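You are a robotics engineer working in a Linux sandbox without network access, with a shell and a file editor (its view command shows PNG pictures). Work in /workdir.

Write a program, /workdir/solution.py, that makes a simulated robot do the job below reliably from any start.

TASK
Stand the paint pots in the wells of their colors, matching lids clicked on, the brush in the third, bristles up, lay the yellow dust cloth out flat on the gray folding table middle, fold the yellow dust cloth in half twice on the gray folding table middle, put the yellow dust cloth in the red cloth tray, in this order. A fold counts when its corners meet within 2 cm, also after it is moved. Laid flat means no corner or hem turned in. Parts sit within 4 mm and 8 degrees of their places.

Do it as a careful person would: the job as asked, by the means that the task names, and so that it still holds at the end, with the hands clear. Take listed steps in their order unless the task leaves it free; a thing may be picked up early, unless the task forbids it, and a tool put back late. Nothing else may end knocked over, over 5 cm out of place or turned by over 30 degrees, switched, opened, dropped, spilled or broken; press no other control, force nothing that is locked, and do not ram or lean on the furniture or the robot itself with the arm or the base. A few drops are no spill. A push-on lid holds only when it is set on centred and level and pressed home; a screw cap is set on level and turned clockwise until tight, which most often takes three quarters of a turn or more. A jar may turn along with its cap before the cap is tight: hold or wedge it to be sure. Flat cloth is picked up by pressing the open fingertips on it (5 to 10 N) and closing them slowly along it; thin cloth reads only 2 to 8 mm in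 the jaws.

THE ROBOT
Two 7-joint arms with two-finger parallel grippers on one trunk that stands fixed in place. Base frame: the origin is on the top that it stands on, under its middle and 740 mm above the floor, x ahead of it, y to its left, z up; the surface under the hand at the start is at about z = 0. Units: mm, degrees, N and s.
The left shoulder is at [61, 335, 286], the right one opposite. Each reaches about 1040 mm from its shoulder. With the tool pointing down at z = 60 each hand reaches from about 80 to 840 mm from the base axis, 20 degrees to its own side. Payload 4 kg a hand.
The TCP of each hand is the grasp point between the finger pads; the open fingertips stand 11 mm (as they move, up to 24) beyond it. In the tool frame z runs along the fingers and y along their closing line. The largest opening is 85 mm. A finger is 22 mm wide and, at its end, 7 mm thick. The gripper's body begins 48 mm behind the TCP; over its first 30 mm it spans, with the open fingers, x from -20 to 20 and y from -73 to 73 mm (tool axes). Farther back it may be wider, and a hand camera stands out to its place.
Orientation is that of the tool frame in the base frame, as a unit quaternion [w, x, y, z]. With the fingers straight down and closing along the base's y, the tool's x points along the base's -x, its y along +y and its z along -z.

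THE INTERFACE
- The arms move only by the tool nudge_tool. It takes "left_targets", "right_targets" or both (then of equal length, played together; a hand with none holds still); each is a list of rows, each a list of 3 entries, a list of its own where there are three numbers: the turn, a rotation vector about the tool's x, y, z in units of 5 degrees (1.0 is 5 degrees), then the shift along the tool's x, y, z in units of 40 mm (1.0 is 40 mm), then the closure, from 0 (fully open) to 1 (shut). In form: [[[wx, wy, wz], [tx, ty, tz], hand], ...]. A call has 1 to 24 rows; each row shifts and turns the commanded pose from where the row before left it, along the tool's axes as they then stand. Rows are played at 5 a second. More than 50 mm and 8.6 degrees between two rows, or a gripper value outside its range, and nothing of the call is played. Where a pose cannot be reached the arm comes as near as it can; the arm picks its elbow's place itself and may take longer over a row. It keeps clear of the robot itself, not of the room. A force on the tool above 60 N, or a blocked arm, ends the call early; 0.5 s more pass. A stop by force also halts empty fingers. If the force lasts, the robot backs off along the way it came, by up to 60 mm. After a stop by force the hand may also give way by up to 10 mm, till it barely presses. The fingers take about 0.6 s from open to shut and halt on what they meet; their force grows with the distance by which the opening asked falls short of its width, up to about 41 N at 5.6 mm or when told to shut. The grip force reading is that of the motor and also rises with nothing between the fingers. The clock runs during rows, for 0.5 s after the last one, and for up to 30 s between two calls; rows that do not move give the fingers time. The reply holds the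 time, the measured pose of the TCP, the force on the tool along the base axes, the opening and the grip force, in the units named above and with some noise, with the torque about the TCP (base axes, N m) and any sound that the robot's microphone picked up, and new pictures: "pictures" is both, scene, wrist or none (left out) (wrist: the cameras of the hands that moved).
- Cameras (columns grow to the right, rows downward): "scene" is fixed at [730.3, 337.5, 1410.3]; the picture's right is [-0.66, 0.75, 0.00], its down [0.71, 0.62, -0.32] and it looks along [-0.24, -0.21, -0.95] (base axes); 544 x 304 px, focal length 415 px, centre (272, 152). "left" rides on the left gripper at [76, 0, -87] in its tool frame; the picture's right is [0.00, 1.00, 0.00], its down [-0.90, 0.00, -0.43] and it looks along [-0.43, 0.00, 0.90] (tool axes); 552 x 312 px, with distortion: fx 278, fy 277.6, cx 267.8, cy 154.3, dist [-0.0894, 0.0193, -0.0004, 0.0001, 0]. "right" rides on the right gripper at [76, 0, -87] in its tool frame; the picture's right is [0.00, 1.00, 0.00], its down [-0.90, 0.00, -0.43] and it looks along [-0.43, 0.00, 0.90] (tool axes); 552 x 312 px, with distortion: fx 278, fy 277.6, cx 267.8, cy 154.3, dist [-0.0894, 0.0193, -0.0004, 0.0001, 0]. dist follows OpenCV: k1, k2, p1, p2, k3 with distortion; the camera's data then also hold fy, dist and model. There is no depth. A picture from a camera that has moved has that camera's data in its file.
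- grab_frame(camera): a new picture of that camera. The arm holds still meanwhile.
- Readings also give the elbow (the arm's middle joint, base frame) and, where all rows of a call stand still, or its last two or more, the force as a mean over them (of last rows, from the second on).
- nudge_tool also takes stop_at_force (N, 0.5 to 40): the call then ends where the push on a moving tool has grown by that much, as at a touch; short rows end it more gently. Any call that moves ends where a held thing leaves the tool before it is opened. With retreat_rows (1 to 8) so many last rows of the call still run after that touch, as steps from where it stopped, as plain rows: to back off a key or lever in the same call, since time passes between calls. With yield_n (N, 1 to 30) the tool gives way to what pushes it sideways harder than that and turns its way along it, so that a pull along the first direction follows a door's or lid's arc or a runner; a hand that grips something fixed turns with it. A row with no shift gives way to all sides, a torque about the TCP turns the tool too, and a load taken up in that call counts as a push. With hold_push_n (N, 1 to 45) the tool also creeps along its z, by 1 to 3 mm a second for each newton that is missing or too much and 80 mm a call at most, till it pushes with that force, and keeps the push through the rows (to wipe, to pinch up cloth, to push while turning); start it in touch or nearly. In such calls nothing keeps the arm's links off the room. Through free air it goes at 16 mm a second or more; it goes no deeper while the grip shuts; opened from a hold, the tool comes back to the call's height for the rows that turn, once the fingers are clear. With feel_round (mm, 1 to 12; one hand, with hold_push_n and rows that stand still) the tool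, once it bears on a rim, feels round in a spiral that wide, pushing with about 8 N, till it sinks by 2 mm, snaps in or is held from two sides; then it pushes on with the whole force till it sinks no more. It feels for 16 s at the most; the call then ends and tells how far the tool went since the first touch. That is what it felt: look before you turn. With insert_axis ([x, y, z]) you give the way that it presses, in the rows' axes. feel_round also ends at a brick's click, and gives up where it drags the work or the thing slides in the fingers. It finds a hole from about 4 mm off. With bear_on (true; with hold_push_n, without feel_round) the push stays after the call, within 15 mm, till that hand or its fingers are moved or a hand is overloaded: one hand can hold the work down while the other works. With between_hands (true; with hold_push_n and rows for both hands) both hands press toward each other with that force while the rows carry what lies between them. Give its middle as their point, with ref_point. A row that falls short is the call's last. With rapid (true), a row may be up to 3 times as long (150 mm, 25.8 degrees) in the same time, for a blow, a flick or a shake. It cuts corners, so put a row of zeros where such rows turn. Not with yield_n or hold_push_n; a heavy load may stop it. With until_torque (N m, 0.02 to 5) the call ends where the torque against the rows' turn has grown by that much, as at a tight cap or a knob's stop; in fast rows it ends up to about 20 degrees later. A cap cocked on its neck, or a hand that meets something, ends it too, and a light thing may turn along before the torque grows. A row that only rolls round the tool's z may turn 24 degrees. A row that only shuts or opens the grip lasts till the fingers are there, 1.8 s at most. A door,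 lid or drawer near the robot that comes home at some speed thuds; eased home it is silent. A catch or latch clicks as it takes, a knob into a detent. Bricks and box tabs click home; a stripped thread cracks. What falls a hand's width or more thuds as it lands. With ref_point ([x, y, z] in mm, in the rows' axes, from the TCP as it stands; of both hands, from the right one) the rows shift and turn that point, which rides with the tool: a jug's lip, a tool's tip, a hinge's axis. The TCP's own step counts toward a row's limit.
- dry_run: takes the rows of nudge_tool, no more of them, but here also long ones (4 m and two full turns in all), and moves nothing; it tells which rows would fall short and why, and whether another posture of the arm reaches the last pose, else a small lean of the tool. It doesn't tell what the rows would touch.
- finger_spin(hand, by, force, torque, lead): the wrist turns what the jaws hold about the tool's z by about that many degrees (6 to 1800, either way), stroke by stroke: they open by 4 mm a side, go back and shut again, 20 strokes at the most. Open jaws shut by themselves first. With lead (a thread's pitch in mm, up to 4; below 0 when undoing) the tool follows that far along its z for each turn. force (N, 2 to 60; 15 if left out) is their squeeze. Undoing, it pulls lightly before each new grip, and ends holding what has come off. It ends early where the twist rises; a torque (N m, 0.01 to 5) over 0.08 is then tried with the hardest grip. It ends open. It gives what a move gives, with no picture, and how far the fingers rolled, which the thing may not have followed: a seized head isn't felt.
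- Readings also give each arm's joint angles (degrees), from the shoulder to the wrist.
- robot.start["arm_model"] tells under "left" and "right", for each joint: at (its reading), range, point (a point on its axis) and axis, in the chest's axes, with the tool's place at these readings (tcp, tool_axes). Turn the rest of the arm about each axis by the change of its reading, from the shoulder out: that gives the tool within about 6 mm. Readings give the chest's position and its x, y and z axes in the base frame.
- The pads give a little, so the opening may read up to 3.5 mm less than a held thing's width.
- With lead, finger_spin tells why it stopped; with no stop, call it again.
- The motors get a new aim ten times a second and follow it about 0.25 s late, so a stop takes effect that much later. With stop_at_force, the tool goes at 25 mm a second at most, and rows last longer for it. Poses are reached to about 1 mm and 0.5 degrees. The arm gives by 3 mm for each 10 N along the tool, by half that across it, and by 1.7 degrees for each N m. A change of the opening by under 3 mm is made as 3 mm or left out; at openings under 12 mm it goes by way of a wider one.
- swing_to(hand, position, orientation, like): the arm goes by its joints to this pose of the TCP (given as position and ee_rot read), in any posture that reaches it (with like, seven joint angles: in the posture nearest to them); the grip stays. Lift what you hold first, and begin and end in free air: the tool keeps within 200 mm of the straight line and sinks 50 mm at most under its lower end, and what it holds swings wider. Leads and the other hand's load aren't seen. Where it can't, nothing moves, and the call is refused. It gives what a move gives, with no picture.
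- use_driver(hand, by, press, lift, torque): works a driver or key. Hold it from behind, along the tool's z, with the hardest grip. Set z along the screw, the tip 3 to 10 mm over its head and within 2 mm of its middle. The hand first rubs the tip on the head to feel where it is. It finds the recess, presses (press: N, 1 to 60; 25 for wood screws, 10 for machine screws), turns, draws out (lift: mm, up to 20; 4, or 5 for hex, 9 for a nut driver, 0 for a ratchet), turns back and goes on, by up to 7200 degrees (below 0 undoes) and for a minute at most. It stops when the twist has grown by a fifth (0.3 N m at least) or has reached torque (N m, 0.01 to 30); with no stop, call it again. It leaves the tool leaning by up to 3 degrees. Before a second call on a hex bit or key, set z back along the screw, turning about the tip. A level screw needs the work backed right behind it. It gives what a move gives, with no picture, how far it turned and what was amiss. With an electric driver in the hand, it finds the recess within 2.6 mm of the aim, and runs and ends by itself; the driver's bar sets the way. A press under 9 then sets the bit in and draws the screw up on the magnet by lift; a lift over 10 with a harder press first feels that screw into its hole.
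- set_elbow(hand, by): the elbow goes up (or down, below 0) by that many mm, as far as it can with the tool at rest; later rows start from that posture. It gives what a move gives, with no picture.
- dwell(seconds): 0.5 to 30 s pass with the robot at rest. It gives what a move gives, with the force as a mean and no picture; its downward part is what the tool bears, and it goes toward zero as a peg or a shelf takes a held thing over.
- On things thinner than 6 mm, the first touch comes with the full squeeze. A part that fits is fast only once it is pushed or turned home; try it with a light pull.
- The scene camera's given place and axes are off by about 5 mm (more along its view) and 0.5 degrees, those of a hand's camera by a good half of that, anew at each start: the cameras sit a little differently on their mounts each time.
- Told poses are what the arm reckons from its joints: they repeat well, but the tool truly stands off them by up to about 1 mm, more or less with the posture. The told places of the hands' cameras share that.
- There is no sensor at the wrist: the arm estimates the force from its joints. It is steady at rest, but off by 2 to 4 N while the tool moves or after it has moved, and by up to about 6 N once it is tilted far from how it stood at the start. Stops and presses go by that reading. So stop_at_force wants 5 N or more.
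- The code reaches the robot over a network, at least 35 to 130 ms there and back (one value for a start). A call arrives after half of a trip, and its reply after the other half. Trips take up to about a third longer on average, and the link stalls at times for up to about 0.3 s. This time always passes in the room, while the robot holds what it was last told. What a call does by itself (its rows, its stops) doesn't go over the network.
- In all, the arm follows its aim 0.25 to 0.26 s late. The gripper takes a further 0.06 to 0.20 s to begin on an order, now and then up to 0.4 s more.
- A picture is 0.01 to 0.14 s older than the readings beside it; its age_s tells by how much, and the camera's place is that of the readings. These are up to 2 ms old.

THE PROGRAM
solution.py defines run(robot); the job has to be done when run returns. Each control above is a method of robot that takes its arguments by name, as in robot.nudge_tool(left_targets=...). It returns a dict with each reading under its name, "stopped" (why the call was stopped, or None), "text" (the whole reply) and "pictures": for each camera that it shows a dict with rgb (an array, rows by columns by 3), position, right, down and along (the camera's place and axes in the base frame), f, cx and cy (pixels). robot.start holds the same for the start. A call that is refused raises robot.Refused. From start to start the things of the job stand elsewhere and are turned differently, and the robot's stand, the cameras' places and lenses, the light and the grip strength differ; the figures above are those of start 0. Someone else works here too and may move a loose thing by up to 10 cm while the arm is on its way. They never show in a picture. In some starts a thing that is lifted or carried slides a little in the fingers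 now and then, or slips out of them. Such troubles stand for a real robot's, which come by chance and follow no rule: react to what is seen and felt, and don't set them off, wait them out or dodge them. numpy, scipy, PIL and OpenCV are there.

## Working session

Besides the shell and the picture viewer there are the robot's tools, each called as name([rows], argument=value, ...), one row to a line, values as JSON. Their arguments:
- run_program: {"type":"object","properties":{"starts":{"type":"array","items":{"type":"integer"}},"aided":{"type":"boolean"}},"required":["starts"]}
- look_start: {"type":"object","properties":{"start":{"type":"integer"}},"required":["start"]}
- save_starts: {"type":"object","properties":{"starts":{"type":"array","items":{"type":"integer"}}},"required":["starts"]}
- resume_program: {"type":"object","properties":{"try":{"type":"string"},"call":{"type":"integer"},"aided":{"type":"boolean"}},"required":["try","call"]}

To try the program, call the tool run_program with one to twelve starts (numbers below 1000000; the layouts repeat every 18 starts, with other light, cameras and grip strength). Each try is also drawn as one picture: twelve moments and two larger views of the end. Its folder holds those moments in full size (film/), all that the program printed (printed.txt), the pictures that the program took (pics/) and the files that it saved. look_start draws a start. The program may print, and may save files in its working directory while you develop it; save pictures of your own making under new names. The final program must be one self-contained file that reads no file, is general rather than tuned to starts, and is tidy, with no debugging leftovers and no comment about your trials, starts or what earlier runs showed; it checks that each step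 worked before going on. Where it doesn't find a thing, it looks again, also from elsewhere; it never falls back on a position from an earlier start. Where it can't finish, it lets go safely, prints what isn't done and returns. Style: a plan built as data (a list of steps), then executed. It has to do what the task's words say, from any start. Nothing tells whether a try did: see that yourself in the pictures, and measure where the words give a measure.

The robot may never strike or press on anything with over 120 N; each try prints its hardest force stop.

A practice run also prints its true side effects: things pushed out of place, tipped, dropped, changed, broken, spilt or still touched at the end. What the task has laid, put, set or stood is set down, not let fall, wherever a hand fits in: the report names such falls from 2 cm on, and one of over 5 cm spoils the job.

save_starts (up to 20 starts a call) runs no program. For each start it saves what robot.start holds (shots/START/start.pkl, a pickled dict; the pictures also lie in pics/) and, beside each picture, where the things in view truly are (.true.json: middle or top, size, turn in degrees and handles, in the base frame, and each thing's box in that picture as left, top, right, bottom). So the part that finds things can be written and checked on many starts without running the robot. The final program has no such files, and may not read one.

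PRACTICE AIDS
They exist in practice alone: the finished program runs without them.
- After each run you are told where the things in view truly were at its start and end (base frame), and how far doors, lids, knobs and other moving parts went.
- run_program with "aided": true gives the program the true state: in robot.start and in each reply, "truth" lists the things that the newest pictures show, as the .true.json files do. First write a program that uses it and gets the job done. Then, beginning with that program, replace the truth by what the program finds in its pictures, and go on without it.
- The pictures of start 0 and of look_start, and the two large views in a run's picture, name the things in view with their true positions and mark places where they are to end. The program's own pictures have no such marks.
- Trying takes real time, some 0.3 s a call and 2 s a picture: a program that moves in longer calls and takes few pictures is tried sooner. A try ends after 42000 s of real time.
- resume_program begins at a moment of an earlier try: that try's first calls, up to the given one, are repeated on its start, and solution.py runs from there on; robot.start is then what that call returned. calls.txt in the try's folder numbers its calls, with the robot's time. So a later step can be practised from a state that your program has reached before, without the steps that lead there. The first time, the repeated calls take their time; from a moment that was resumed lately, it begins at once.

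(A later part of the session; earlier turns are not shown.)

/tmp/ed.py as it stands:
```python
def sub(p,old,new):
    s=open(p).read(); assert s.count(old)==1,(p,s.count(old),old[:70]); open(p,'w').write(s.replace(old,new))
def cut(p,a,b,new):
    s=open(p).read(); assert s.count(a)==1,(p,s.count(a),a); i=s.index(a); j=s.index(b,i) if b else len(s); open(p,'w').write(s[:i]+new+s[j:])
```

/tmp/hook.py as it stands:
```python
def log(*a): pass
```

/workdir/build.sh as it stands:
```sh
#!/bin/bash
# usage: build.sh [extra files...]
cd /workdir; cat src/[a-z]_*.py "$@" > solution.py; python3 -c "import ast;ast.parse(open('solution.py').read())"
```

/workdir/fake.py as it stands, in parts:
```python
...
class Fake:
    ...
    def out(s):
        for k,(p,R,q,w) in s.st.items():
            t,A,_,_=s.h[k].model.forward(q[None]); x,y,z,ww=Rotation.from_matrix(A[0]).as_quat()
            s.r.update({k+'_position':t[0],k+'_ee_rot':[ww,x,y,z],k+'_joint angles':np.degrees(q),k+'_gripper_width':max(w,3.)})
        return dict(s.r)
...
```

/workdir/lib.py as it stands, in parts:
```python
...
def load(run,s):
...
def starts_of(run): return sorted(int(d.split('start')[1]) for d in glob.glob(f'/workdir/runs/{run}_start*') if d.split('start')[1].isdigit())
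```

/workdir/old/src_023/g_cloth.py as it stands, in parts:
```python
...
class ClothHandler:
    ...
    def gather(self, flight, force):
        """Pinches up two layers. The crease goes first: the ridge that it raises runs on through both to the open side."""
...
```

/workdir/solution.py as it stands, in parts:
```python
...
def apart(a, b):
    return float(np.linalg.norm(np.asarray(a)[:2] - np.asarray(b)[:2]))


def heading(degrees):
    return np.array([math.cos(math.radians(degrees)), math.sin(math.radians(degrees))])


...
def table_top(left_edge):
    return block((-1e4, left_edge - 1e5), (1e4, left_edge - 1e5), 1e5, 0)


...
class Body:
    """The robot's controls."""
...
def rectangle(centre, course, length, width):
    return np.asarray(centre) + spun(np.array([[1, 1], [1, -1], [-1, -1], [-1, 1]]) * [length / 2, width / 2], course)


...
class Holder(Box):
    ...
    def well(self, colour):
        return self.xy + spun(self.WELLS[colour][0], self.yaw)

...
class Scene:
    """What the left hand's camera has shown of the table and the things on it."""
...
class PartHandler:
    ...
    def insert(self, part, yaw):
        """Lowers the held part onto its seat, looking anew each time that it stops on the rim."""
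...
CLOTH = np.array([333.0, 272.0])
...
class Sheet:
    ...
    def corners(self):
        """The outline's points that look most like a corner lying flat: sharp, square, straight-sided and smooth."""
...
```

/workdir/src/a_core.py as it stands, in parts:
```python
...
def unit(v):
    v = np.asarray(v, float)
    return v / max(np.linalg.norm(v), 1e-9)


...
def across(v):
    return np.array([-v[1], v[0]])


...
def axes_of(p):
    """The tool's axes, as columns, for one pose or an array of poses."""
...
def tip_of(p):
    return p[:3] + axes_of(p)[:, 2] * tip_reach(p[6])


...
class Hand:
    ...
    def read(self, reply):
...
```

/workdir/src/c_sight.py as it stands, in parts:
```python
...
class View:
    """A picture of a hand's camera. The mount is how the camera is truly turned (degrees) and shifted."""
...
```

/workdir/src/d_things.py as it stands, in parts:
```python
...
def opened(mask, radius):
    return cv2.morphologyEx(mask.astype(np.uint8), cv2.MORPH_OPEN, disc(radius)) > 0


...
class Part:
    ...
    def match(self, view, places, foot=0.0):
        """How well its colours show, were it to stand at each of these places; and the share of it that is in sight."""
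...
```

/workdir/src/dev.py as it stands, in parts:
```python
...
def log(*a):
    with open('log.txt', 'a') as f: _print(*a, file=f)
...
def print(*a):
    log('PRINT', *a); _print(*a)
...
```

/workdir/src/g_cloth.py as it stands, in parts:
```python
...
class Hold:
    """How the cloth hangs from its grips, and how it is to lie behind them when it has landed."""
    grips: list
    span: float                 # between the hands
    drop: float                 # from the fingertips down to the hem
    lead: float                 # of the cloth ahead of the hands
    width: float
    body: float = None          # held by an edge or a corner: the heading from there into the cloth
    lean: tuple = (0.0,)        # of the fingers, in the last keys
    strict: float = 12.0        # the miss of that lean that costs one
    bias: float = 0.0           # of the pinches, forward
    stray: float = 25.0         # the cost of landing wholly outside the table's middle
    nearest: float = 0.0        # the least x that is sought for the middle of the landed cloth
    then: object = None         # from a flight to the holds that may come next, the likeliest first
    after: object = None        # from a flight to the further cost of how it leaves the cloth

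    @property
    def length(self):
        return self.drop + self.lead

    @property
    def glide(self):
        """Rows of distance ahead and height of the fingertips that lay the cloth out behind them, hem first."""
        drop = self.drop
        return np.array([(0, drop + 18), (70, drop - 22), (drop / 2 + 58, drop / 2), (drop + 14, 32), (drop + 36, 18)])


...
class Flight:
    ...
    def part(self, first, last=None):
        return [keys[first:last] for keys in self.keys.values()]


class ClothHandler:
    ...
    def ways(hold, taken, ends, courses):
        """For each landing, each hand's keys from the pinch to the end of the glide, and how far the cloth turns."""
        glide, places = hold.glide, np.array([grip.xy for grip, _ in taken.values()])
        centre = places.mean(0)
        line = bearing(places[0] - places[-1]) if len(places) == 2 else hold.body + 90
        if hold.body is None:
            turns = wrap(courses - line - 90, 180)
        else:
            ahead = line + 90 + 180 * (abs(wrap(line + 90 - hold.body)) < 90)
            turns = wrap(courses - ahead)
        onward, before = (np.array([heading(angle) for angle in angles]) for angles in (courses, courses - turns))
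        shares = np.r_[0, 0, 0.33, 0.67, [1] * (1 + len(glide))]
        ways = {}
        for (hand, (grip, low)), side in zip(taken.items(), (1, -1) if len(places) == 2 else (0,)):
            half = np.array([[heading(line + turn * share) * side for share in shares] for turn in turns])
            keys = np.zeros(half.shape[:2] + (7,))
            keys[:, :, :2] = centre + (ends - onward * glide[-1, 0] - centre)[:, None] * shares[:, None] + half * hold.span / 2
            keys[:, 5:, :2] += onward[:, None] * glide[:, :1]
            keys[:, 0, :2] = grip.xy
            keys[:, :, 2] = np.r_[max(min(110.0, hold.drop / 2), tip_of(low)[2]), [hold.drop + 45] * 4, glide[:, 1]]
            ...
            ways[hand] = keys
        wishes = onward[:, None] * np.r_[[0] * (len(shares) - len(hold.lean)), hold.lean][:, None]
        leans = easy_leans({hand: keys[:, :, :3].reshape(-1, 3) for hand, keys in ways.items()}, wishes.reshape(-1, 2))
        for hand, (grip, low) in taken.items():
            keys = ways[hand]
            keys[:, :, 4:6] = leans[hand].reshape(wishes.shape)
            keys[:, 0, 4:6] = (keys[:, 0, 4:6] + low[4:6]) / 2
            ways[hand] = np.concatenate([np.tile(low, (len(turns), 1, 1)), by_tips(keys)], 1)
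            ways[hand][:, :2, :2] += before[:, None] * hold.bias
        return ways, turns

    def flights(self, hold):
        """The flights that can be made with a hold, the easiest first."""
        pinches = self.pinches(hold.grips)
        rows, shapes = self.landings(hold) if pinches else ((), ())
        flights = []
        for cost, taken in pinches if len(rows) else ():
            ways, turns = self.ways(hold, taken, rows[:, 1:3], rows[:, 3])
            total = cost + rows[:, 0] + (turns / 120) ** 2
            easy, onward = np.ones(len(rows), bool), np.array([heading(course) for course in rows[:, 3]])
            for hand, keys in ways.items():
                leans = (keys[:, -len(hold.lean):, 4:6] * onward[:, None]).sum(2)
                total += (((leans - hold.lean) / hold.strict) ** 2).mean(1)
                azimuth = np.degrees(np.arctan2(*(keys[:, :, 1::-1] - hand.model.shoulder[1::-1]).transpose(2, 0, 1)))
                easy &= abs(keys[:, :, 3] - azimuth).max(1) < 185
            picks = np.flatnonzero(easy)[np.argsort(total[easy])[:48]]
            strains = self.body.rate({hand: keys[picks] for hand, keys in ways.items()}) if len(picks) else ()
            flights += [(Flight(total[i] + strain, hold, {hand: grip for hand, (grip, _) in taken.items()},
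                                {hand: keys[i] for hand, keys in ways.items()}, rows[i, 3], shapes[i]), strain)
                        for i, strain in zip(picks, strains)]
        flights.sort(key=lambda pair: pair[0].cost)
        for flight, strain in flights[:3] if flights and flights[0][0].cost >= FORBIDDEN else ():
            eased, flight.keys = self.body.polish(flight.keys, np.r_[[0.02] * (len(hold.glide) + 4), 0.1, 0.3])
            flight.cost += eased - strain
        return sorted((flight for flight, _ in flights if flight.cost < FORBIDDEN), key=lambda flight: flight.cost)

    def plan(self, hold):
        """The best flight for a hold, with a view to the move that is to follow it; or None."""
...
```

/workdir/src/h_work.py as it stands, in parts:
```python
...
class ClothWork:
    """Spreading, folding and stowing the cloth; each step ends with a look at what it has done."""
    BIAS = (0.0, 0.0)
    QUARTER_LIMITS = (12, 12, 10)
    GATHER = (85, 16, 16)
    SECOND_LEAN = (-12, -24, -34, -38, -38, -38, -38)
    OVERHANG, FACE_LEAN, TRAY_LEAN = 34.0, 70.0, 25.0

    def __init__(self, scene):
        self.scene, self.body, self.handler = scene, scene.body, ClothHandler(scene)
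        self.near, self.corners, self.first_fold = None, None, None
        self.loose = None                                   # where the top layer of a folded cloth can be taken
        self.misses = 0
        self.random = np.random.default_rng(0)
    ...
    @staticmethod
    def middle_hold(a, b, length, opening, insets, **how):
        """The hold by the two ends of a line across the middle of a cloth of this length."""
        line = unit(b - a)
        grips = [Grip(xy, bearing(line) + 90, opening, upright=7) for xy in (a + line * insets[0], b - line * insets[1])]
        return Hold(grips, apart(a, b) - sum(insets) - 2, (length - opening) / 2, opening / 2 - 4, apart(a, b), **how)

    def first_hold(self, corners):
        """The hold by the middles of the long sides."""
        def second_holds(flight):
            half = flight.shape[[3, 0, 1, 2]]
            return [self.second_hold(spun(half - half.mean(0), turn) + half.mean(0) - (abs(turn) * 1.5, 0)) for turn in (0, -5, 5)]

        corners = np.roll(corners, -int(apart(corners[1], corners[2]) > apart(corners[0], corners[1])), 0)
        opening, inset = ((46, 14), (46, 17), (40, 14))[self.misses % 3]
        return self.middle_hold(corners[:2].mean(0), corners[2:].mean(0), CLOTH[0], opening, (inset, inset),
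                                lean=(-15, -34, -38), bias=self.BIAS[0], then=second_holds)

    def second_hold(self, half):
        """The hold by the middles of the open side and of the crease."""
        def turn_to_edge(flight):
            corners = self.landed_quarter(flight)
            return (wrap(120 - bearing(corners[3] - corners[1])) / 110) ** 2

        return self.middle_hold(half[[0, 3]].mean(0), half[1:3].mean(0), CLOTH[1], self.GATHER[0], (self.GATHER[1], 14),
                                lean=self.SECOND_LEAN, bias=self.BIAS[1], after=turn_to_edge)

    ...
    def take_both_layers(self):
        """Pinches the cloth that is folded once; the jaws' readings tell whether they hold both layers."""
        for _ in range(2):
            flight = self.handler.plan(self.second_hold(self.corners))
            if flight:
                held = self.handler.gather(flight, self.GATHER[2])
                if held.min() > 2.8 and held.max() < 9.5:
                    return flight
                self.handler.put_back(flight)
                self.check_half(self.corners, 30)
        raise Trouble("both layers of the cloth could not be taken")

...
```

View /workdir/v/a.png

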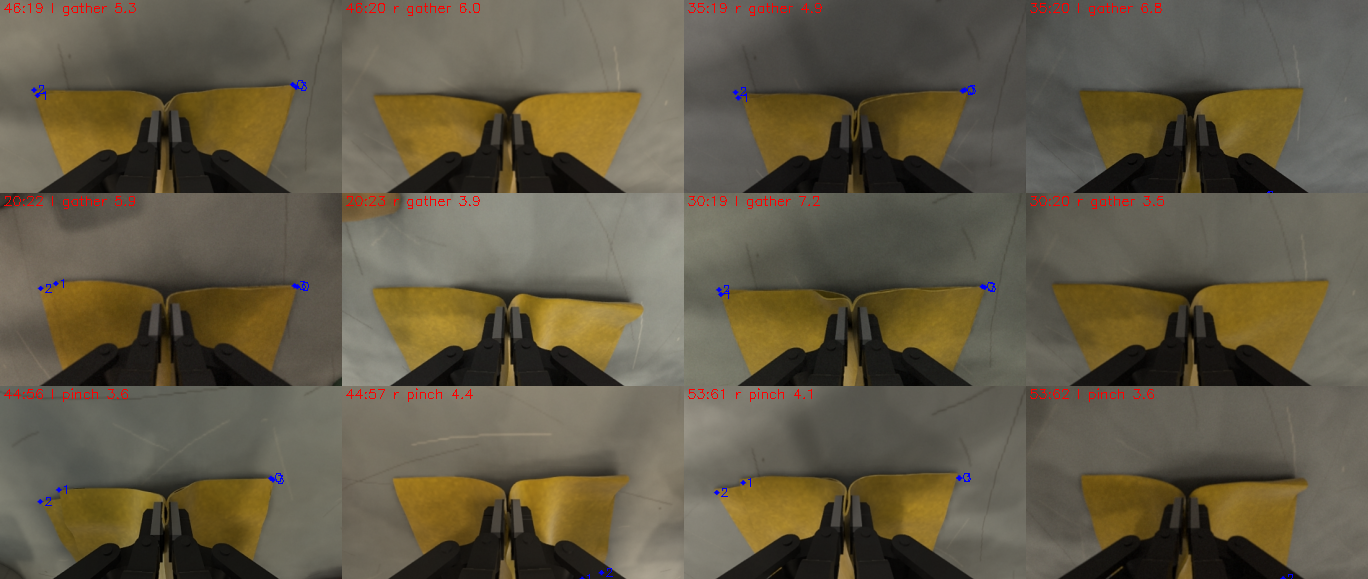

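```bash
cd /workdir && cat > t_wing.py <<'E'
import sys,re
from lib import *
def wings(v,p):
    tip,ax=tip_of(p)[:2],axes_of(p); u=unit(ax[:2,1]); w=across(u)
    grid,col,ok=v.plan(3,tip,170,1.0); red,blue=col[...,1],col[...,2]
    yel=opened((blue<-0.52)&(red<0.6)&(red<-0.45*blue)&ok,2)
    P=grid[yel]-tip; a,b=P@u,P@w; out=[]
    for s in (1,-1):
        m=(s*a>40)&(abs(b)<45)
        if m.sum()<200: out.append((0,0)); continue
        rows=[(s*a[m][(b[m]>=k)&(b[m]<k+3)]) for k in range(-45,45,3)]
        e=np.array([r.max() for r in rows if len(r)>60])
        out.append((round(np.median(e)),round(np.percentile(e,92))) if len(e) else (0,0))
    return out
for run in sys.argv[1:]:
  for s in starts_of(run):
    L=open(f'runs/{run}_start{s}/log.txt').read().split('\n')
    try: S=load(run,s)
    except Exception: continue
    for i,l in enumerate(L):
        m=re.match(r'EV \d+ (gather|pinch) \[(.*?)\] (\w\w) (.*?) (cost|span).*\| n(\d+)',l)
        if m and (m[1]=='gather' or 'o85' in l):
            n=int(m[6]); nxt=[x for x in L[i+1:] if x.startswith('EV')][0]; sp=re.search(r'SPREAD (\d+)',nxt)
            r=[wings(View(S[k]['pic'],S[k]['opening'][S[k]['camera']],S[k]['mount'] if S[k]['camera']=='left' else np.zeros(6),S[k]['gray']),S[k]['poses'][S[k]['camera']]) for k in (n-1,n)]
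            print(run,s,n,m[2],m[3],m[4][:20],'open',r[0],'crease',r[1],'|',l.split()[-2:],'spread',sp and sp[1])
E
python3 t_wing.py 020 022 023 024; grep -n "def shoot" -B3 -A22 src/e_parts.py
```

```text
020 36 85 3.6 4.3 rl o85  open [(100, 101), (114, 117)] crease [(108, 112), (99, 101)] | ['03:7', '12:27'] spread None
020 39 50 4.5 7.2 lr o85  open [(96, 97), (104, 104)] crease [(100, 101), (102, 103)] | ['03:5', '12:11'] spread 31
020 43 50 4.3 3.6 rl o85  open [(94, 95), (96, 98)] crease [(97, 98), (98, 100)] | ['03:6', '12:4'] spread None
020 44 57 3.6 4.4 lr o85  open [(97, 98), (114, 117)] crease [(101, 104), (100, 101)] | ['03:4', '12:26'] spread None
020 50 88 4.8 4.  lr o85  open [(101, 102), (105, 106)] crease [(98, 100), (96, 97)] | ['03:3', '12:9'] spread None
020 53 62 4.1 3.6 rl o85  open [(92, 93), (120, 123)] crease [(108, 111), (98, 99)] | ['03:2', '12:32'] spread None
020 59 63 4.8 3.2 lr o85  open [(98, 100), (98, 99)] crease [(98, 98), (101, 101)] | ['03:2', '12:2'] spread None
022 19 47 4.  3.6 rl ((76, 0),) open [(92, 93), (104, 104)] crease [(103, 106), (97, 98)] | ['03:2', '12:14'] spread None
022 20 52 12.1  4.3 lr ((46, 22), (68, 0)) open [(106, 107), (114, 115)] crease [(96, 100), (97, 100)] | ['03:10', '12:5'] spread None
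022 35 48 3.4 3.4 lr ((76, 0),) open [(97, 98), (105, 105)] crease [(101, 108), (96, 97)] | ['03:3', '12:14'] spread None
022 38 53 2.2 1.9 lr ((46, 0), (46, 0)) open [(123, 125), (132, 136)] crease [(126, 127), (116, 122)] | ['03:28', '12:31'] spread None
022 45 55 3.4 3.4 lr ((46, 0), (46, 0)) open [(108, 110), (109, 111)] crease [(95, 97), (97, 99)] | ['03:15', '12:17'] spread None
022 46 50 5.5 3.6 lr ((46, 22), (68, 0)) open [(96, 96), (96, 97)] crease [(94, 95), (95, 96)] | ['03:3', '12:5'] spread 16
022 48 52 14.4  4.8 lr ((46, 0), (46, 0)) open [(101, 101), (110, 112)] crease [(98, 100), (96, 98)] | ['03:2', '12:4'] spread None
022 48 73 14.4  4.  lr ((46, 0), (46, 0)) open [(103, 104), (121, 122)] crease [(103, 107), (98, 99)] | ['03:2', '12:5'] spread None
022 50 58 4.8 2.9 rl ((46, 0), (46, 0)) open [(112, 113), (109, 110)] crease [(117, 125), (107, 110)] | ['03:18', '12:19'] spread 31
022 53 56 13.3  4.4 rl ((46, 22), (68, 0)) open [(106, 109), (113, 115)] crease [(99, 103), (101, 103)] | ['03:14', '12:6'] spread None
022 64 51 5.6 4.4 lr ((46, 22), (68, 0)) open [(96, 97), (96, 97)] crease [(98, 99), (98, 99)] | ['03:3', '12:5'] spread 13
023 39 28 6.5 2.8 lr o85 open [(97, 99), (91, 94)] crease [(97, 97), (102, 103)] | ['03:2', '12:12'] spread None
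023 39 35 4.8 4.  lr o85 open [(84, 85), (89, 90)] crease [(83, 86), (83, 84)] | ['03:5', '12:17'] spread 42
023 41 33 4.5 3.8 lr o85 open [(93, 94), (105, 108)] crease [(94, 99), (102, 103)] | ['03:5', '12:9'] spread 33
023 46 24 5.3 3.6 lr o54 open [(116, 116), (113, 114)] crease [(112, 119), (113, 113)] | ['03:2', '12:17'] spread 30
024 20 23 5.9 3.9 lr o54 open [(117, 117), (113, 115)] crease [(111, 122), (116, 117)] | ['03:2', '12:18'] spread 34
024 28 20 3.6 4.8 rl o85 open [(101, 102), (96, 97)] crease [(99, 100), (98, 98)] | ['03:6', '12:9'] spread 16
024 30 20 7.2 3.5 lr o54 open [(119, 120), (116, 117)] crease [(114, 115), (117, 118)] | ['03:4', '12:5'] spread 15
024 35 20 4.9 6.8 rl o85 open [(103, 104), (95, 95)] crease [(99, 100), (99, 99)] | ['03:4', '12:5'] spread 18
024 46 20 5.3 6.  lr o54 open [(115, 115), (117, 117)] crease [(112, 113), (114, 114)] | ['03:6', '12:6'] spread 15
024 48 20 74.  76.8 rl o85 open [(102, 103), (105, 105)] crease [(110, 110), (114, 114)] | ['03:3', '12:6'] spread None
25-        things = [thing for thing in (self.holder, self.tray, *self.parts.values()) if thing not in without]
26-        return [piece for thing in things if thing.xy is not None for piece in thing.blocks] + self.heap
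27-
28:    def shoot(self):
29-        picture = self.body.robot.grab_frame(camera="left")["pictures"]["left"]
30-        view = View(picture, self.hand.opening, self.mount, np.ones(3) if self.gray is None else self.gray)
31-        if self.gray is None:
32-            colours = view.plan(0, view.place, 150, 5)[1].reshape(-1, 3)
33-            shade, red, blue = np.median(colours, 0)
34-            self.gray = np.exp(shade + np.array([red, 0, blue]))
35-            view.balance(self.gray)
36-        return view
37-
38-    def look(self, xy, height, yaw=None, tilt=CAMERA_TILT, ahead=0.0):
39-        """A picture from above with this place so far ahead of its middle, taken in an easy pose near the one asked for."""
40-        hand = self.hand
41-        yaw = hand.outward(xy) / 2 if yaw is None else yaw
42-        options = np.array(list(itertools.product((0, -25, 25, -50, 50, -80, 80), (0, -8, 8, -16, 16, -24), (0, -40))))
43-        poses = np.array([view_pose(xy[:2] - heading(yaw + turn) * ahead, height + lower, yaw + turn, tilt + more)
44-                          for turn, more, lower in options])
45-        costs = self.body.rate({hand: poses[:, None]}) + ((options / [50, 12, 40]) ** 2).sum(1)
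46-        self.body.travel({hand: poses[np.argmin(costs)]})
47-        self.body.play(Path(hand).wait(1))
48-        return self.shoot()
49-
50-    def follow_holder(self, view):
```

```bash
cd /workdir && sed -i "s/170,1.0)/190,1.0)/; s/if m and (m\[1\]=='gather' or 'o85' in l):/if m and ((m[1]=='gather' or 'o85' in l) if not os.environ.get('F1') else m[1]=='pinch' and re.search(r' o(46|54) ',l)):/; s/^import sys,re/import sys,re,os/; s/l.split()\[-2:\],'spread'/nxt.split()[-2:],'spread'/" t_wing.py && F1=1 python3 t_wing.py 020 022 023 024
```

```text
020 53 57 2.4 2.4 rl o46  open [(142, 144), (142, 144)] crease [(143, 143), (144, 145)] | ['03:3', '12:7'] spread None
020 53 90 2.4 2.4 rl o46  open [(144, 147), (144, 147)] crease [(141, 142), (143, 147)] | ['EV', 'CAP'] spread None
022 19 40 2.4 2.4 rl o46  open [(136, 137), (137, 137)] crease [(141, 142), (144, 146)] | ['03:2', '12:6'] spread None
022 19 62 2.4 2.4 rl o46  open [(136, 136), (138, 138)] crease [(141, 142), (143, 144)] | ['03:9', '12:10'] spread None
022 20 41 2.7 2.3 rl o46  open [(138, 140), (141, 142)] crease [(143, 144), (145, 146)] | ['03:2', '12:6'] spread None
022 28 40 2.5 2.5 rl o46  open [(147, 149), (140, 141)] crease [(140, 140), (137, 139)] | ['03:3', '12:8'] spread None
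022 35 41 2.3 2.7 rl o46  open [(145, 146), (140, 141)] crease [(144, 144), (143, 143)] | ['03:3', '12:5'] spread None
022 38 42 2.2 2.2 rl o46  open [(148, 148), (143, 145)] crease [(141, 142), (146, 146)] | ['03:5', '12:10'] spread None
022 38 72 3. 3. rl o46  open [(149, 150), (150, 155)] crease [(143, 145), (147, 148)] | ['03:16', '12:9'] spread None
022 45 44 2.7 2.3 rl o46  open [(138, 139), (138, 139)] crease [(144, 144), (142, 144)] | ['03:4', '12:5'] spread None
022 46 39 2.4 2.4 rl o46  open [(140, 141), (140, 141)] crease [(144, 145), (143, 145)] | ['03:4', '12:4'] spread None
022 48 41 3.2 2.4 rl o46  open [(139, 139), (140, 142)] crease [(144, 144), (146, 146)] | ['03:2', '12:3'] spread None
022 48 62 2.4 2.8 rl o46  open [(138, 138), (140, 140)] crease [(142, 143), (145, 147)] | ['03:3', '12:5'] spread None
022 50 47 2.4 2.4 rl o46  open [(140, 144), (137, 137)] crease [(142, 144), (141, 143)] | ['03:4', '12:15'] spread None
022 53 45 2.4 2.4 rl o46  open [(141, 143), (141, 144)] crease [(143, 144), (144, 145)] | ['03:1', '12:3'] spread None
022 53 71 2.4 2.4 rl o46  open [(141, 142), (144, 146)] crease [(143, 144), (145, 146)] | ['03:2', '12:8'] spread None
022 63 45 2.4 2.8 rl o46  open [(155, 157), (125, 127)] crease [(146, 148), (142, 144)] | ['03:22', '12:43'] spread None
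022 64 40 2.3 2.3 rl o46  open [(143, 145), (144, 145)] crease [(142, 143), (143, 146)] | ['03:4', '12:4'] spread None
023 36 27 2.4 2.4 rl o46  open [(152, 153), (141, 142)] crease [(145, 146), (146, 147)] | ['03:1', '12:6'] spread None
023 39 19 2.5 2.8 rl o46  open [(145, 145), (144, 146)] crease [(144, 144), (145, 146)] | ['03:3', '12:7'] spread None
023 41 23 2.4 2.4 lr o46  open [(144, 146), (144, 144)] crease [(138, 143), (148, 149)] | ['03:8', '12:5'] spread None
023 42 25 2.3 2.3 rl o46  open [(142, 144), (144, 146)] crease [(144, 144), (145, 145)] | ['03:2', '12:5'] spread None
023 44 25 2.3 2.3 lr o46  open [(145, 147), (139, 140)] crease [(148, 150), (147, 152)] | ['03:4', '12:6'] spread None
023 46 15 2.4 2.4 rl o46  open [(139, 139), (139, 140)] crease [(145, 145), (141, 144)] | ['03:3', '12:4'] spread None
023 47 24 2.5 2.5 rl o46  open [(140, 141), (142, 143)] crease [(144, 144), (143, 144)] | ['03:5', '12:4'] spread None
023 49 29 2.4 2.4 lr o46  open [(142, 143), (142, 144)] crease [(152, 156), (145, 146)] | ['03:29', '12:6'] spread None
024 20 18 2.3 2.7 rl o46  open [(131, 133), (138, 140)] crease [(96, 143), (144, 145)] | ['03:4', '12:10'] spread None
024 27 24 2.9 2.9 rl o46  open [(139, 140), (138, 139)] crease [(142, 143), (144, 145)] | ['03:3', '12:4'] spread None
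024 28 15 2.5 2.8 rl o46  open [(147, 149), (139, 140)] crease [(143, 143), (144, 146)] | ['03:2', '12:5'] spread None
024 30 15 2.9 2.9 rl o46  open [(140, 141), (143, 145)] crease [(143, 144), (146, 146)] | ['03:2', '12:3'] spread None
024 32 23 2.6 2.6 rl o46  open [(144, 144), (141, 141)] crease [(143, 145), (142, 143)] | ['03:5', '12:7'] spread None
024 35 15 2.7 2.3 rl o46  open [(147, 150), (140, 142)] crease [(143, 144), (144, 144)] | ['03:3', '12:3'] spread None
024 46 15 2.9 2.9 rl o46  open [(140, 142), (139, 141)] crease [(144, 144), (143, 145)] | ['03:3', '12:5'] spread None
024 48 15 2.8 2.8 rl o46  open [(139, 141), (141, 142)] crease [(144, 144), (147, 147)] | ['03:2', '12:6'] spread None
```

```bash
cd /workdir && for f in runs/02[234]_start*/log.txt; do grep "^EV" $f | grep -A4 -E "pinch .* o46" | grep -E " see \[2[5-9]" | sed -E "s/EV [0-9]+ see //; s/\| n([0-9]+) open [0-9.]+ /n\1 /; s/ z \[[-0-9,]*\]//" | tr '\n' ';' | sed "s#^#$(dirname $f | cut -c6-) #"; echo; done | grep . | cut -c1-250
```

```text
022_start19 [277,171,275,165] worst 5 n42 top 14 03:2 12:6;[277,167,276,164] worst 5 n43 top 6 03:2 12:6;[282,170,275,169] worst 5 n64 top 17 03:9 12:10;[282,171,275,166] worst 5 n65 top 13 03:9 12:10;
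022_start20 [274,170,274,167] worst 6 n43 top 16 03:2 12:6;[274,169,274,162] worst 6 n44 top 10 03:2 12:5;
022_start28 [279,171,278,167] worst 13 n42 top 27 03:2 12:8;[278,170,278,166] worst 14 n44 top 27 03:2 12:8;
022_start35 [278,171,275,167] worst 7 n43 top 17 03:4 12:6;[277,172,276,167] worst 7 n44 top 13 03:3 12:6;
022_start38 [281,169,277,169] worst 7 n44 top 19 03:5 12:10;[281,171,277,164] worst 7 n45 top 12 03:5 12:10;
022_start45 [276,171,275,169] worst 5 n46 top 14 03:3 12:5;[276,167,275,167] worst 3 n47 top 7 03:4 12:5;
022_start46 [276,171,274,169] worst 5 n41 top 13 03:4 12:4;[276,167,273,165] worst 5 n42 top 6 03:4 12:4;
022_start48 [274,171,275,168] worst 4 n43 top 14 03:2 12:3;[274,167,275,165] worst 3 n44 top 7 03:2 12:3;[274,168,277,164] worst 2 n64 top 11 03:3 12:5;[275,167,277,165] worst 2 n65 top 8 03:3 12:4;
022_start50 [278,170,275,166] worst 5 n49 top 19 03:4 12:15;[279,173,274,163] worst 5 n50 top 15 03:4 12:13;
022_start53 [272,171,275,168] worst 6 n47 top 15 03:1 12:3;[272,168,274,166] worst 5 n48 top 8 03:1 12:3;[275,169,277,171] worst 3 n73 top 14 03:2 12:8;
022_start63 [294,184,277,158] worst 18 n48 top 17 03:22 12:43;[294,183,277,160] worst 19 n50 top 17 03:22 12:43;
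022_start64 [276,170,274,168] worst 4 n42 top 14 03:4 12:4;[275,166,274,165] worst 3 n43 top 5 03:5 12:5;
023_start36 [278,170,274,169] worst 5 n29 top 16 03:1 12:6;[278,170,275,166] worst 4 n30 top 9 03:1 12:6;
023_start39 [276,171,275,168] worst 5 n21 top 13 03:3 12:7;[276,167,276,166] worst 3 n22 top 7 03:2 12:6;
023_start41 [279,169,275,166] worst 2 n26 top 13 03:8 12:5;[279,166,276,166] worst 2 n27 top 7 03:6 12:4;
023_start42 [274,171,277,168] worst 4 n27 top 14 03:2 12:4;[275,167,275,165] worst 4 n28 top 5 03:3 12:5;
023_start46 [275,170,274,169] worst 5 n17 top 13 03:4 12:4;[276,167,275,165] worst 4 n18 top 5 03:4 12:4;
023_start47 [277,170,274,170] worst 4 n26 top 14 03:5 12:5;[277,167,274,166] worst 4 n27 top 9 03:5 12:4;
023_start49 [270,169,281,165] worst 5 n32 top 13 03:28 12:7;
024_start20 [280,169,272,170] worst 10 n20 top 19 03:4 12:11;[279,172,274,164] worst 9 n21 top 14 03:3 12:11;
024_start27 [279,167,274,166] worst 3 n26 top 8 03:3 12:4;[279,167,274,165] worst 2 n27 top 7 03:3 12:3;
024_start28 [276,170,275,169] worst 5 n17 top 14 03:2 12:5;[276,167,276,166] worst 4 n18 top 6 03:2 12:5;
024_start30 [276,170,275,168] worst 5 n17 top 14 03:2 12:3;[276,167,274,166] worst 4 n18 top 7 03:2 12:3;
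024_start32 [279,171,276,168] worst 7 n25 top 16 03:5 12:7;[278,171,278,166] worst 6 n26 top 10 03:5 12:7;
024_start35 [277,170,273,168] worst 5 n17 top 14 03:4 12:3;[276,167,274,165] worst 3 n18 top 5 03:4 12:4;
024_start46 [276,170,273,169] worst 5 n17 top 13 03:4 12:5;[276,167,273,165] worst 4 n18 top 5 03:3 12:5;
024_start48 [276,171,274,168] worst 5 n17 top 14 03:2 12:5;[276,167,274,165] worst 3 n18 top 7 03:1 12:5;
```

```bash
cd /workdir && cat t_fake.py; cat fake.py | head -70
```

```text
import sys,os,time,pickle
os.environ['OMP_NUM_THREADS']='1'
import lib,numpy as np,cv2
from fake import Fake
src=open('solution.py').read()
HV={}
for L,items in pickle.load(open('heaps.pk','rb')).items():
    v=lib.View.__new__(lib.View); v.__dict__=items[0][1]; HV[L]=v
for n in map(int,sys.argv[1:]):
    M={}; exec(src,M); globals().update({k:v for k,v in M.items() if k in 'Body Scene ClothWork ClothHandler rectangle spun Trouble table_top Sheet Corner bearing unit tip_of apart'.split()})
    r=Fake(n,M); b=Body(r); sc=Scene(b); T=r.T; hc=np.array(T['pot holder']['centre'][:2]); sc.middle=hc-(400,34); b.table=table_top(sc.middle[1]+450)
    sc.holder.xy=hc; sc.tray.xy=np.array(T['red cloth tray']['centre'][:2]); sc.tray.yaw=T['red cloth tray']['yaw']; sc.tray.find=lambda *a:True
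    for p in sc.parts.values(): p.xy=sc.holder.well(p.colour); p.foot=47 if 'lid' in p.name else 5
    st=dict(poly=None,lays=0,t=time.time()); hv=HV.get(n%18); C=np.array(T['yellow dust cloth']['own_corners'])[:,:2]; LAYS=int(os.environ.get('LAYS',1))
    if hv is None: st['poly']=C
    class V:
        def plan(s,z,centre,reach,step):
            if st['poly'] is None: return hv.plan(z,centre,reach,step)
            line=np.arange(-reach,reach+.5); g=np.stack(np.meshgrid(centre[0]+line,centre[1]+line,indexing='ij'),-1); m=np.zeros(g.shape[:2],'u1')
            cv2.fillPoly(m,[np.round(st['poly']-g[0,0])[:,::-1].astype('i4')],1)
            return g,(m[...,None]*np.array([0,.24,-1.3])).astype('f4'),np.ones(m.shape,bool)
    sc.shoot=V
    W=ClothWork(sc); H=W.handler; glide,drag,pinch,tf=H.glide,H.drag,H.pinch,W.tray_flight; out=[]
    def _glide(p):
        glide(p); Q=p.shape; h=p.hold
        if h.body is None: st['poly']=rectangle(Q.mean(0),p.course,h.length+4,h.width)
        elif len(h.grips)==2:
            w=272 if h.width<300 else 332; P=rectangle(Q.mean(0),p.course,604-w,w); st['lays']+=1
            if st['lays']<LAYS or h.span<235: P=np.vstack([P[0]+(P[3]-P[0])*.1,P[0]+(P[1]-P[0])*.15,P[1:]])
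            st['poly']=P
        else: st['poly']=np.array([(Q[0]+Q[1])/2,Q[0]*.4+Q[3]*.6,(Q[2]+Q[3])/2,Q[1]*.6+Q[2]*.4])
    def _pinch(p,force):
        hold=p.hold; k='fold' if hold.body is None else f'{len(hold.grips)}c s{hold.span:.0f}'
        at=''.join(f' {np.argmin(d)}@{d.min():.0f}' for g in hold.grips for d in [np.linalg.norm(C-g.xy,axis=1)]) if st['poly'] is None else ''
        out.append(f"{k}{at}: {p.cost:.0f} at {p.shape.mean(0).round().astype(int)} c{p.course:.0f} o{H.outside(p.shape):.2f} {time.time()-st['t']:.0f}s"); st['t']=time.time()
        pinch(p,force); return np.array([5.,5.])
    gather=H.gather
    def _gather(p,f): out.append(f"fold2: {p.cost:.0f} at {p.shape.mean(0).round().astype(int)} c{p.course:.0f}"); gather(p,f); return np.array([5.,5.])
    H.gather=_gather
    def _drag(c,g): drag(c,g); st['poly']=g
    def _tf():
        k,o=tf(); st['poly']=rectangle(sc.tray.xy,sc.tray.yaw,168,139); out.append(f'tray:{b.rate({b.left:k[None]})[0]:.0f}'); return k,o
    H.glide,H.pinch,H.drag,W.tray_flight=_glide,_pinch,_drag,_tf
    sw=r.swing_to
    def _sw(**k):
        f=sys._getframe(2); names=[]; g=f.f_locals.get('goals'); hs=f.f_locals['self'].hands
        while f and len(names)<5: names.append(f.f_code.co_name); f=f.f_back
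        out.append('SWING'+(f"\n {k['hand']} {names[2:]} from {[(h.aim[:6].round().astype(int).tolist(),np.degrees(h.joints).round().astype(int).tolist()) for h in hs]} to {[(h.side,p[:6].round().astype(int).tolist()) for h,p in g.items()]}\n" if os.environ.get('V') else '')); return sw(**k)
    r.swing_to=_sw; pat=H.pat
    def _pat(*a):
        t=r.r['clock']; pat(*a)
        if t==r.r['clock']: out.append('NOPAT')
        elif len(a[0]) not in (10,6,3): out.append('split')
    H.pat=_pat
    try:
        for f in (W.lay_flat,W.fold_once,W.press_crease,W.fold_again,W.stow): f()
    except M['Trouble'] as t: out.append(f'TROUBLE {t}')
    print(n,'' if hv else '(true)',sc.middle.astype(int),round(r.r['clock']),'s |',' | '.join(out),flush=True)
"""A kinematic stand-in for the robot, to check plans offline."""
import pickle,numpy as np
from scipy.spatial.transform import Rotation
class Fake:
    class Refused(Exception): pass
    def __init__(s,n,M,truth=None):
        import glob,json
        s.start=pickle.load(open(f'/workdir/shots/{n%18}/start.pkl','rb')); s.M=M
        T={}
        for f in glob.glob(f'/workdir/shots/{n%18}/**/*.true.json',recursive=True):
            d=json.load(open(f)); d=d if isinstance(d,list) else d.get('things',d)
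            for t in d: T[t['name']]=t
        s.T=T; s.start['truth']=list(T.values()); s.r=dict(s.start); s.r['text']=''; s.r['stopped']=None; s.r['clock']=0.
        s.h={k:M['Hand'](k,s.start) for k in('left','right')}
        s.st={k:[h.pose[:3].copy(),M['axes_of'](h.pose),h.joints.copy(),85.] for k,h in s.h.items()}
    def out(s):
        for k,(p,R,q,w) in s.st.items():
            t,A,_,_=s.h[k].model.forward(q[None]); x,y,z,ww=Rotation.from_matrix(A[0]).as_quat()
            s.r.update({k+'_position':t[0],k+'_ee_rot':[ww,x,y,z],k+'_joint angles':np.degrees(q),k+'_gripper_width':max(w,3.)})
        return dict(s.r)
    def nudge_tool(s,left_targets=None,right_targets=None,**o):
        for k,rows in(('left',left_targets),('right',right_targets)):
            if rows is None: continue
            assert 1<=len(rows)<=24
            p,R,q,w=s.st[k]
            for a,t,c in rows:
                assert np.linalg.norm(a)*5<=8.6 and np.linalg.norm(t)*40<=50,(a,t)
                p=p+R@np.array(t)*40; R=R@Rotation.from_rotvec(np.array(a)*5,degrees=True).as_matrix(); w=85*(1-c)
                q=s.h[k].model.follow(q[None],s.M['pose_of'](p,R,0,w)[None],12)[0][0]
            s.st[k]=[p,R,q,w]
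        s.r['clock']+=len(left_targets or right_targets)*.2+.6
        return s.out()
    def _up(s,k):
        p,R,q,w=s.st[k]; s.h[k].read(s.out()); s.st[k][2]=s.h[k].model.upright(s.h[k].pose[None])[0]
    def set_elbow(s,hand,by): s._up(hand); s.r['clock']+=2; return s.out()
    def swing_to(s,hand,position,orientation,like):
        w,x,y,z=orientation; s.st[hand][:3]=np.array(position),Rotation.from_quat([x,y,z,w]).as_matrix(),np.radians(like); s.r['clock']+=6; return s.out()
    def grab_frame(s,camera): return dict(pictures=s.start['pictures'],truth=list(s.T.values()),text='')
```

```bash
cd /workdir && python3 - <<'E'
import sys; sys.path.insert(0,'/tmp')
from ed import *
p='src/g_cloth.py'
sub(p,"    bias: float = 0.0           # of the pinches, forward\n","    rear: tuple = (0.0, 0.0)    # toward the side that had better trail, as long as the cost of its leading\n")
sub(p,"""        onward, before = (np.array([heading(angle) for angle in angles]) for angles in (courses, courses - turns))
""","""        onward = np.array([heading(course) for course in courses])
""")
sub(p,"""            ways[hand][:, :2, :2] += before[:, None] * hold.bias
""","")
sub(p,"""            total = cost + rows[:, 0] + (turns / 120) ** 2
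""","""            total = cost + rows[:, 0] + (turns / 120) ** 2 \\
                + np.maximum(0, np.array([heading(angle) for angle in rows[:, 3] - turns]) @ hold.rear)
""")
p='src/h_work.py'
cut(p,"        opening, inset = ((46, 14)","    def second_hold","""        widths = apart(corners[1], corners[2]) - apart(corners[0], corners[3])
        inset = (14, 17, 12)[self.misses % 3]
        return self.middle_hold(corners[:2].mean(0), corners[2:].mean(0), CLOTH[0], (inset, inset), lean=(-15, -34, -38),
                                rear=unit(corners[1] - corners[0]) * np.clip(widths * self.REAR, -8, 8), then=second_holds)

""")
sub(p,"def middle_hold(a, b, length, opening, insets, **how):","def middle_hold(a, b, length, insets, opening=54.0, **how):")
sub(p,"""CLOTH[1], self.GATHER[0], (self.GATHER[1], 14),
                                lean=self.SECOND_LEAN, bias=self.BIAS[1], after=turn_to_edge)""","""CLOTH[1], (16, 14),
                                lean=self.SECOND_LEAN, after=turn_to_edge)""")
sub(p,"    BIAS = (0.0, 0.0)\n","    REAR = 1.0\n")
sub(p,"    GATHER = (85, 16, 16)\n","")
sub(p,"self.handler.gather(flight, self.GATHER[2])","self.handler.gather(flight, 18)")
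E
./build.sh /tmp/hook.py; cat > /tmp/t_rear.py <<'E'
import sys,os,time
os.environ['OMP_NUM_THREADS']='1'
sys.path.insert(0,'/workdir')
import lib,numpy as np
from fake import Fake
M={}; exec(open('solution.py').read(),M); globals().update(M)
for n in map(int,sys.argv[1:]):
    r=Fake(n,M); b=Body(r); sc=Scene(b); T=r.T; hc=np.array(T['pot holder']['centre'][:2]); sc.middle=hc-(400,34); b.table=table_top(sc.middle[1]+450)
    sc.holder.xy=hc; sc.tray.xy=np.array(T['red cloth tray']['centre'][:2]); sc.tray.yaw=T['red cloth tray']['yaw']
    for p in sc.parts.values(): p.xy=sc.holder.well(p.colour); p.foot=47 if 'lid' in p.name else 5
    W=ClothWork(sc); H=W.handler; out=[]
    for course in (-45,-60,-75,-105,-135):
        c=np.array([max(230,sc.middle[0]+20),sc.middle[1]]); Q=rectangle(c,course,333,272); Q[:2]+=(Q[:2]-Q[:2].mean(0))*.03
        res=[]
        for k in (0,1):
            W.REAR=k*10; t=time.time(); h=W.first_hold(Q); h.rear=np.array(h.rear)*4; f=H.plan(h)
            if f:
                keys=f.part(0)[0]; before=heading(f.course-(keys[5,3]-keys[0,3])); res.append(f"{f.cost:.0f}@c{f.course:.0f}{'T' if before@heading(course)<0 else 'b'}")
            else: res.append('-')
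        out.append(f'{course}: '+' / '.join(res))
    print(n,sc.middle,' | '.join(out),flush=True)
E
(python3 /tmp/t_rear.py 0 2 9 & python3 /tmp/t_rear.py 10 5 7; wait)
```

```text
10 [250. 100.] -45: 1@c-15b / 8@c45T | -60: 1@c-15b / 2@c30T | -75: 1@c-15b / 2@c30T | -105: 3@c-30b / 2@c45T | -135: 10@c30T / 10@c30T
0 [200. 100.] -45: 2@c-15b / 9@c45T | -60: 2@c-15b / 4@c30T | -75: 2@c-15b / 4@c30T | -105: 5@c-30b / 3@c45T | -135: 12@c45T / 12@c30T
5 [250.  50.] -45: 1@c-30b / 2@c105T | -60: 1@c-30b / 1@c30T | -75: 1@c-30b / 1@c30T | -105: 2@c-75b / 2@c105T | -135: 3@c-90b / 4@c15T
2 [150. 100.] -45: 2@c-15b / 53@c135T | -60: 3@c-15b / 6@c45T | -75: 2@c-15b / 6@c45T | -105: 51@c-45b / 53@c120T | -135: 12@c0T / 12@c0T
7 [200. 150.] -45: 3@c-15b / 55@c135T | -60: 2@c-15b / 5@c45T | -75: 3@c-15b / 52@c120T | -105: 9@c-75b / 55@c120T | -135: - / -
9 [150.  50.] -45: 4@c-30b / 10@c90T | -60: - / - | -75: 5@c-30b / 7@c30T | -105: 54@c-45b / 11@c90T | -135: 7@c30T / 7@c30T
```

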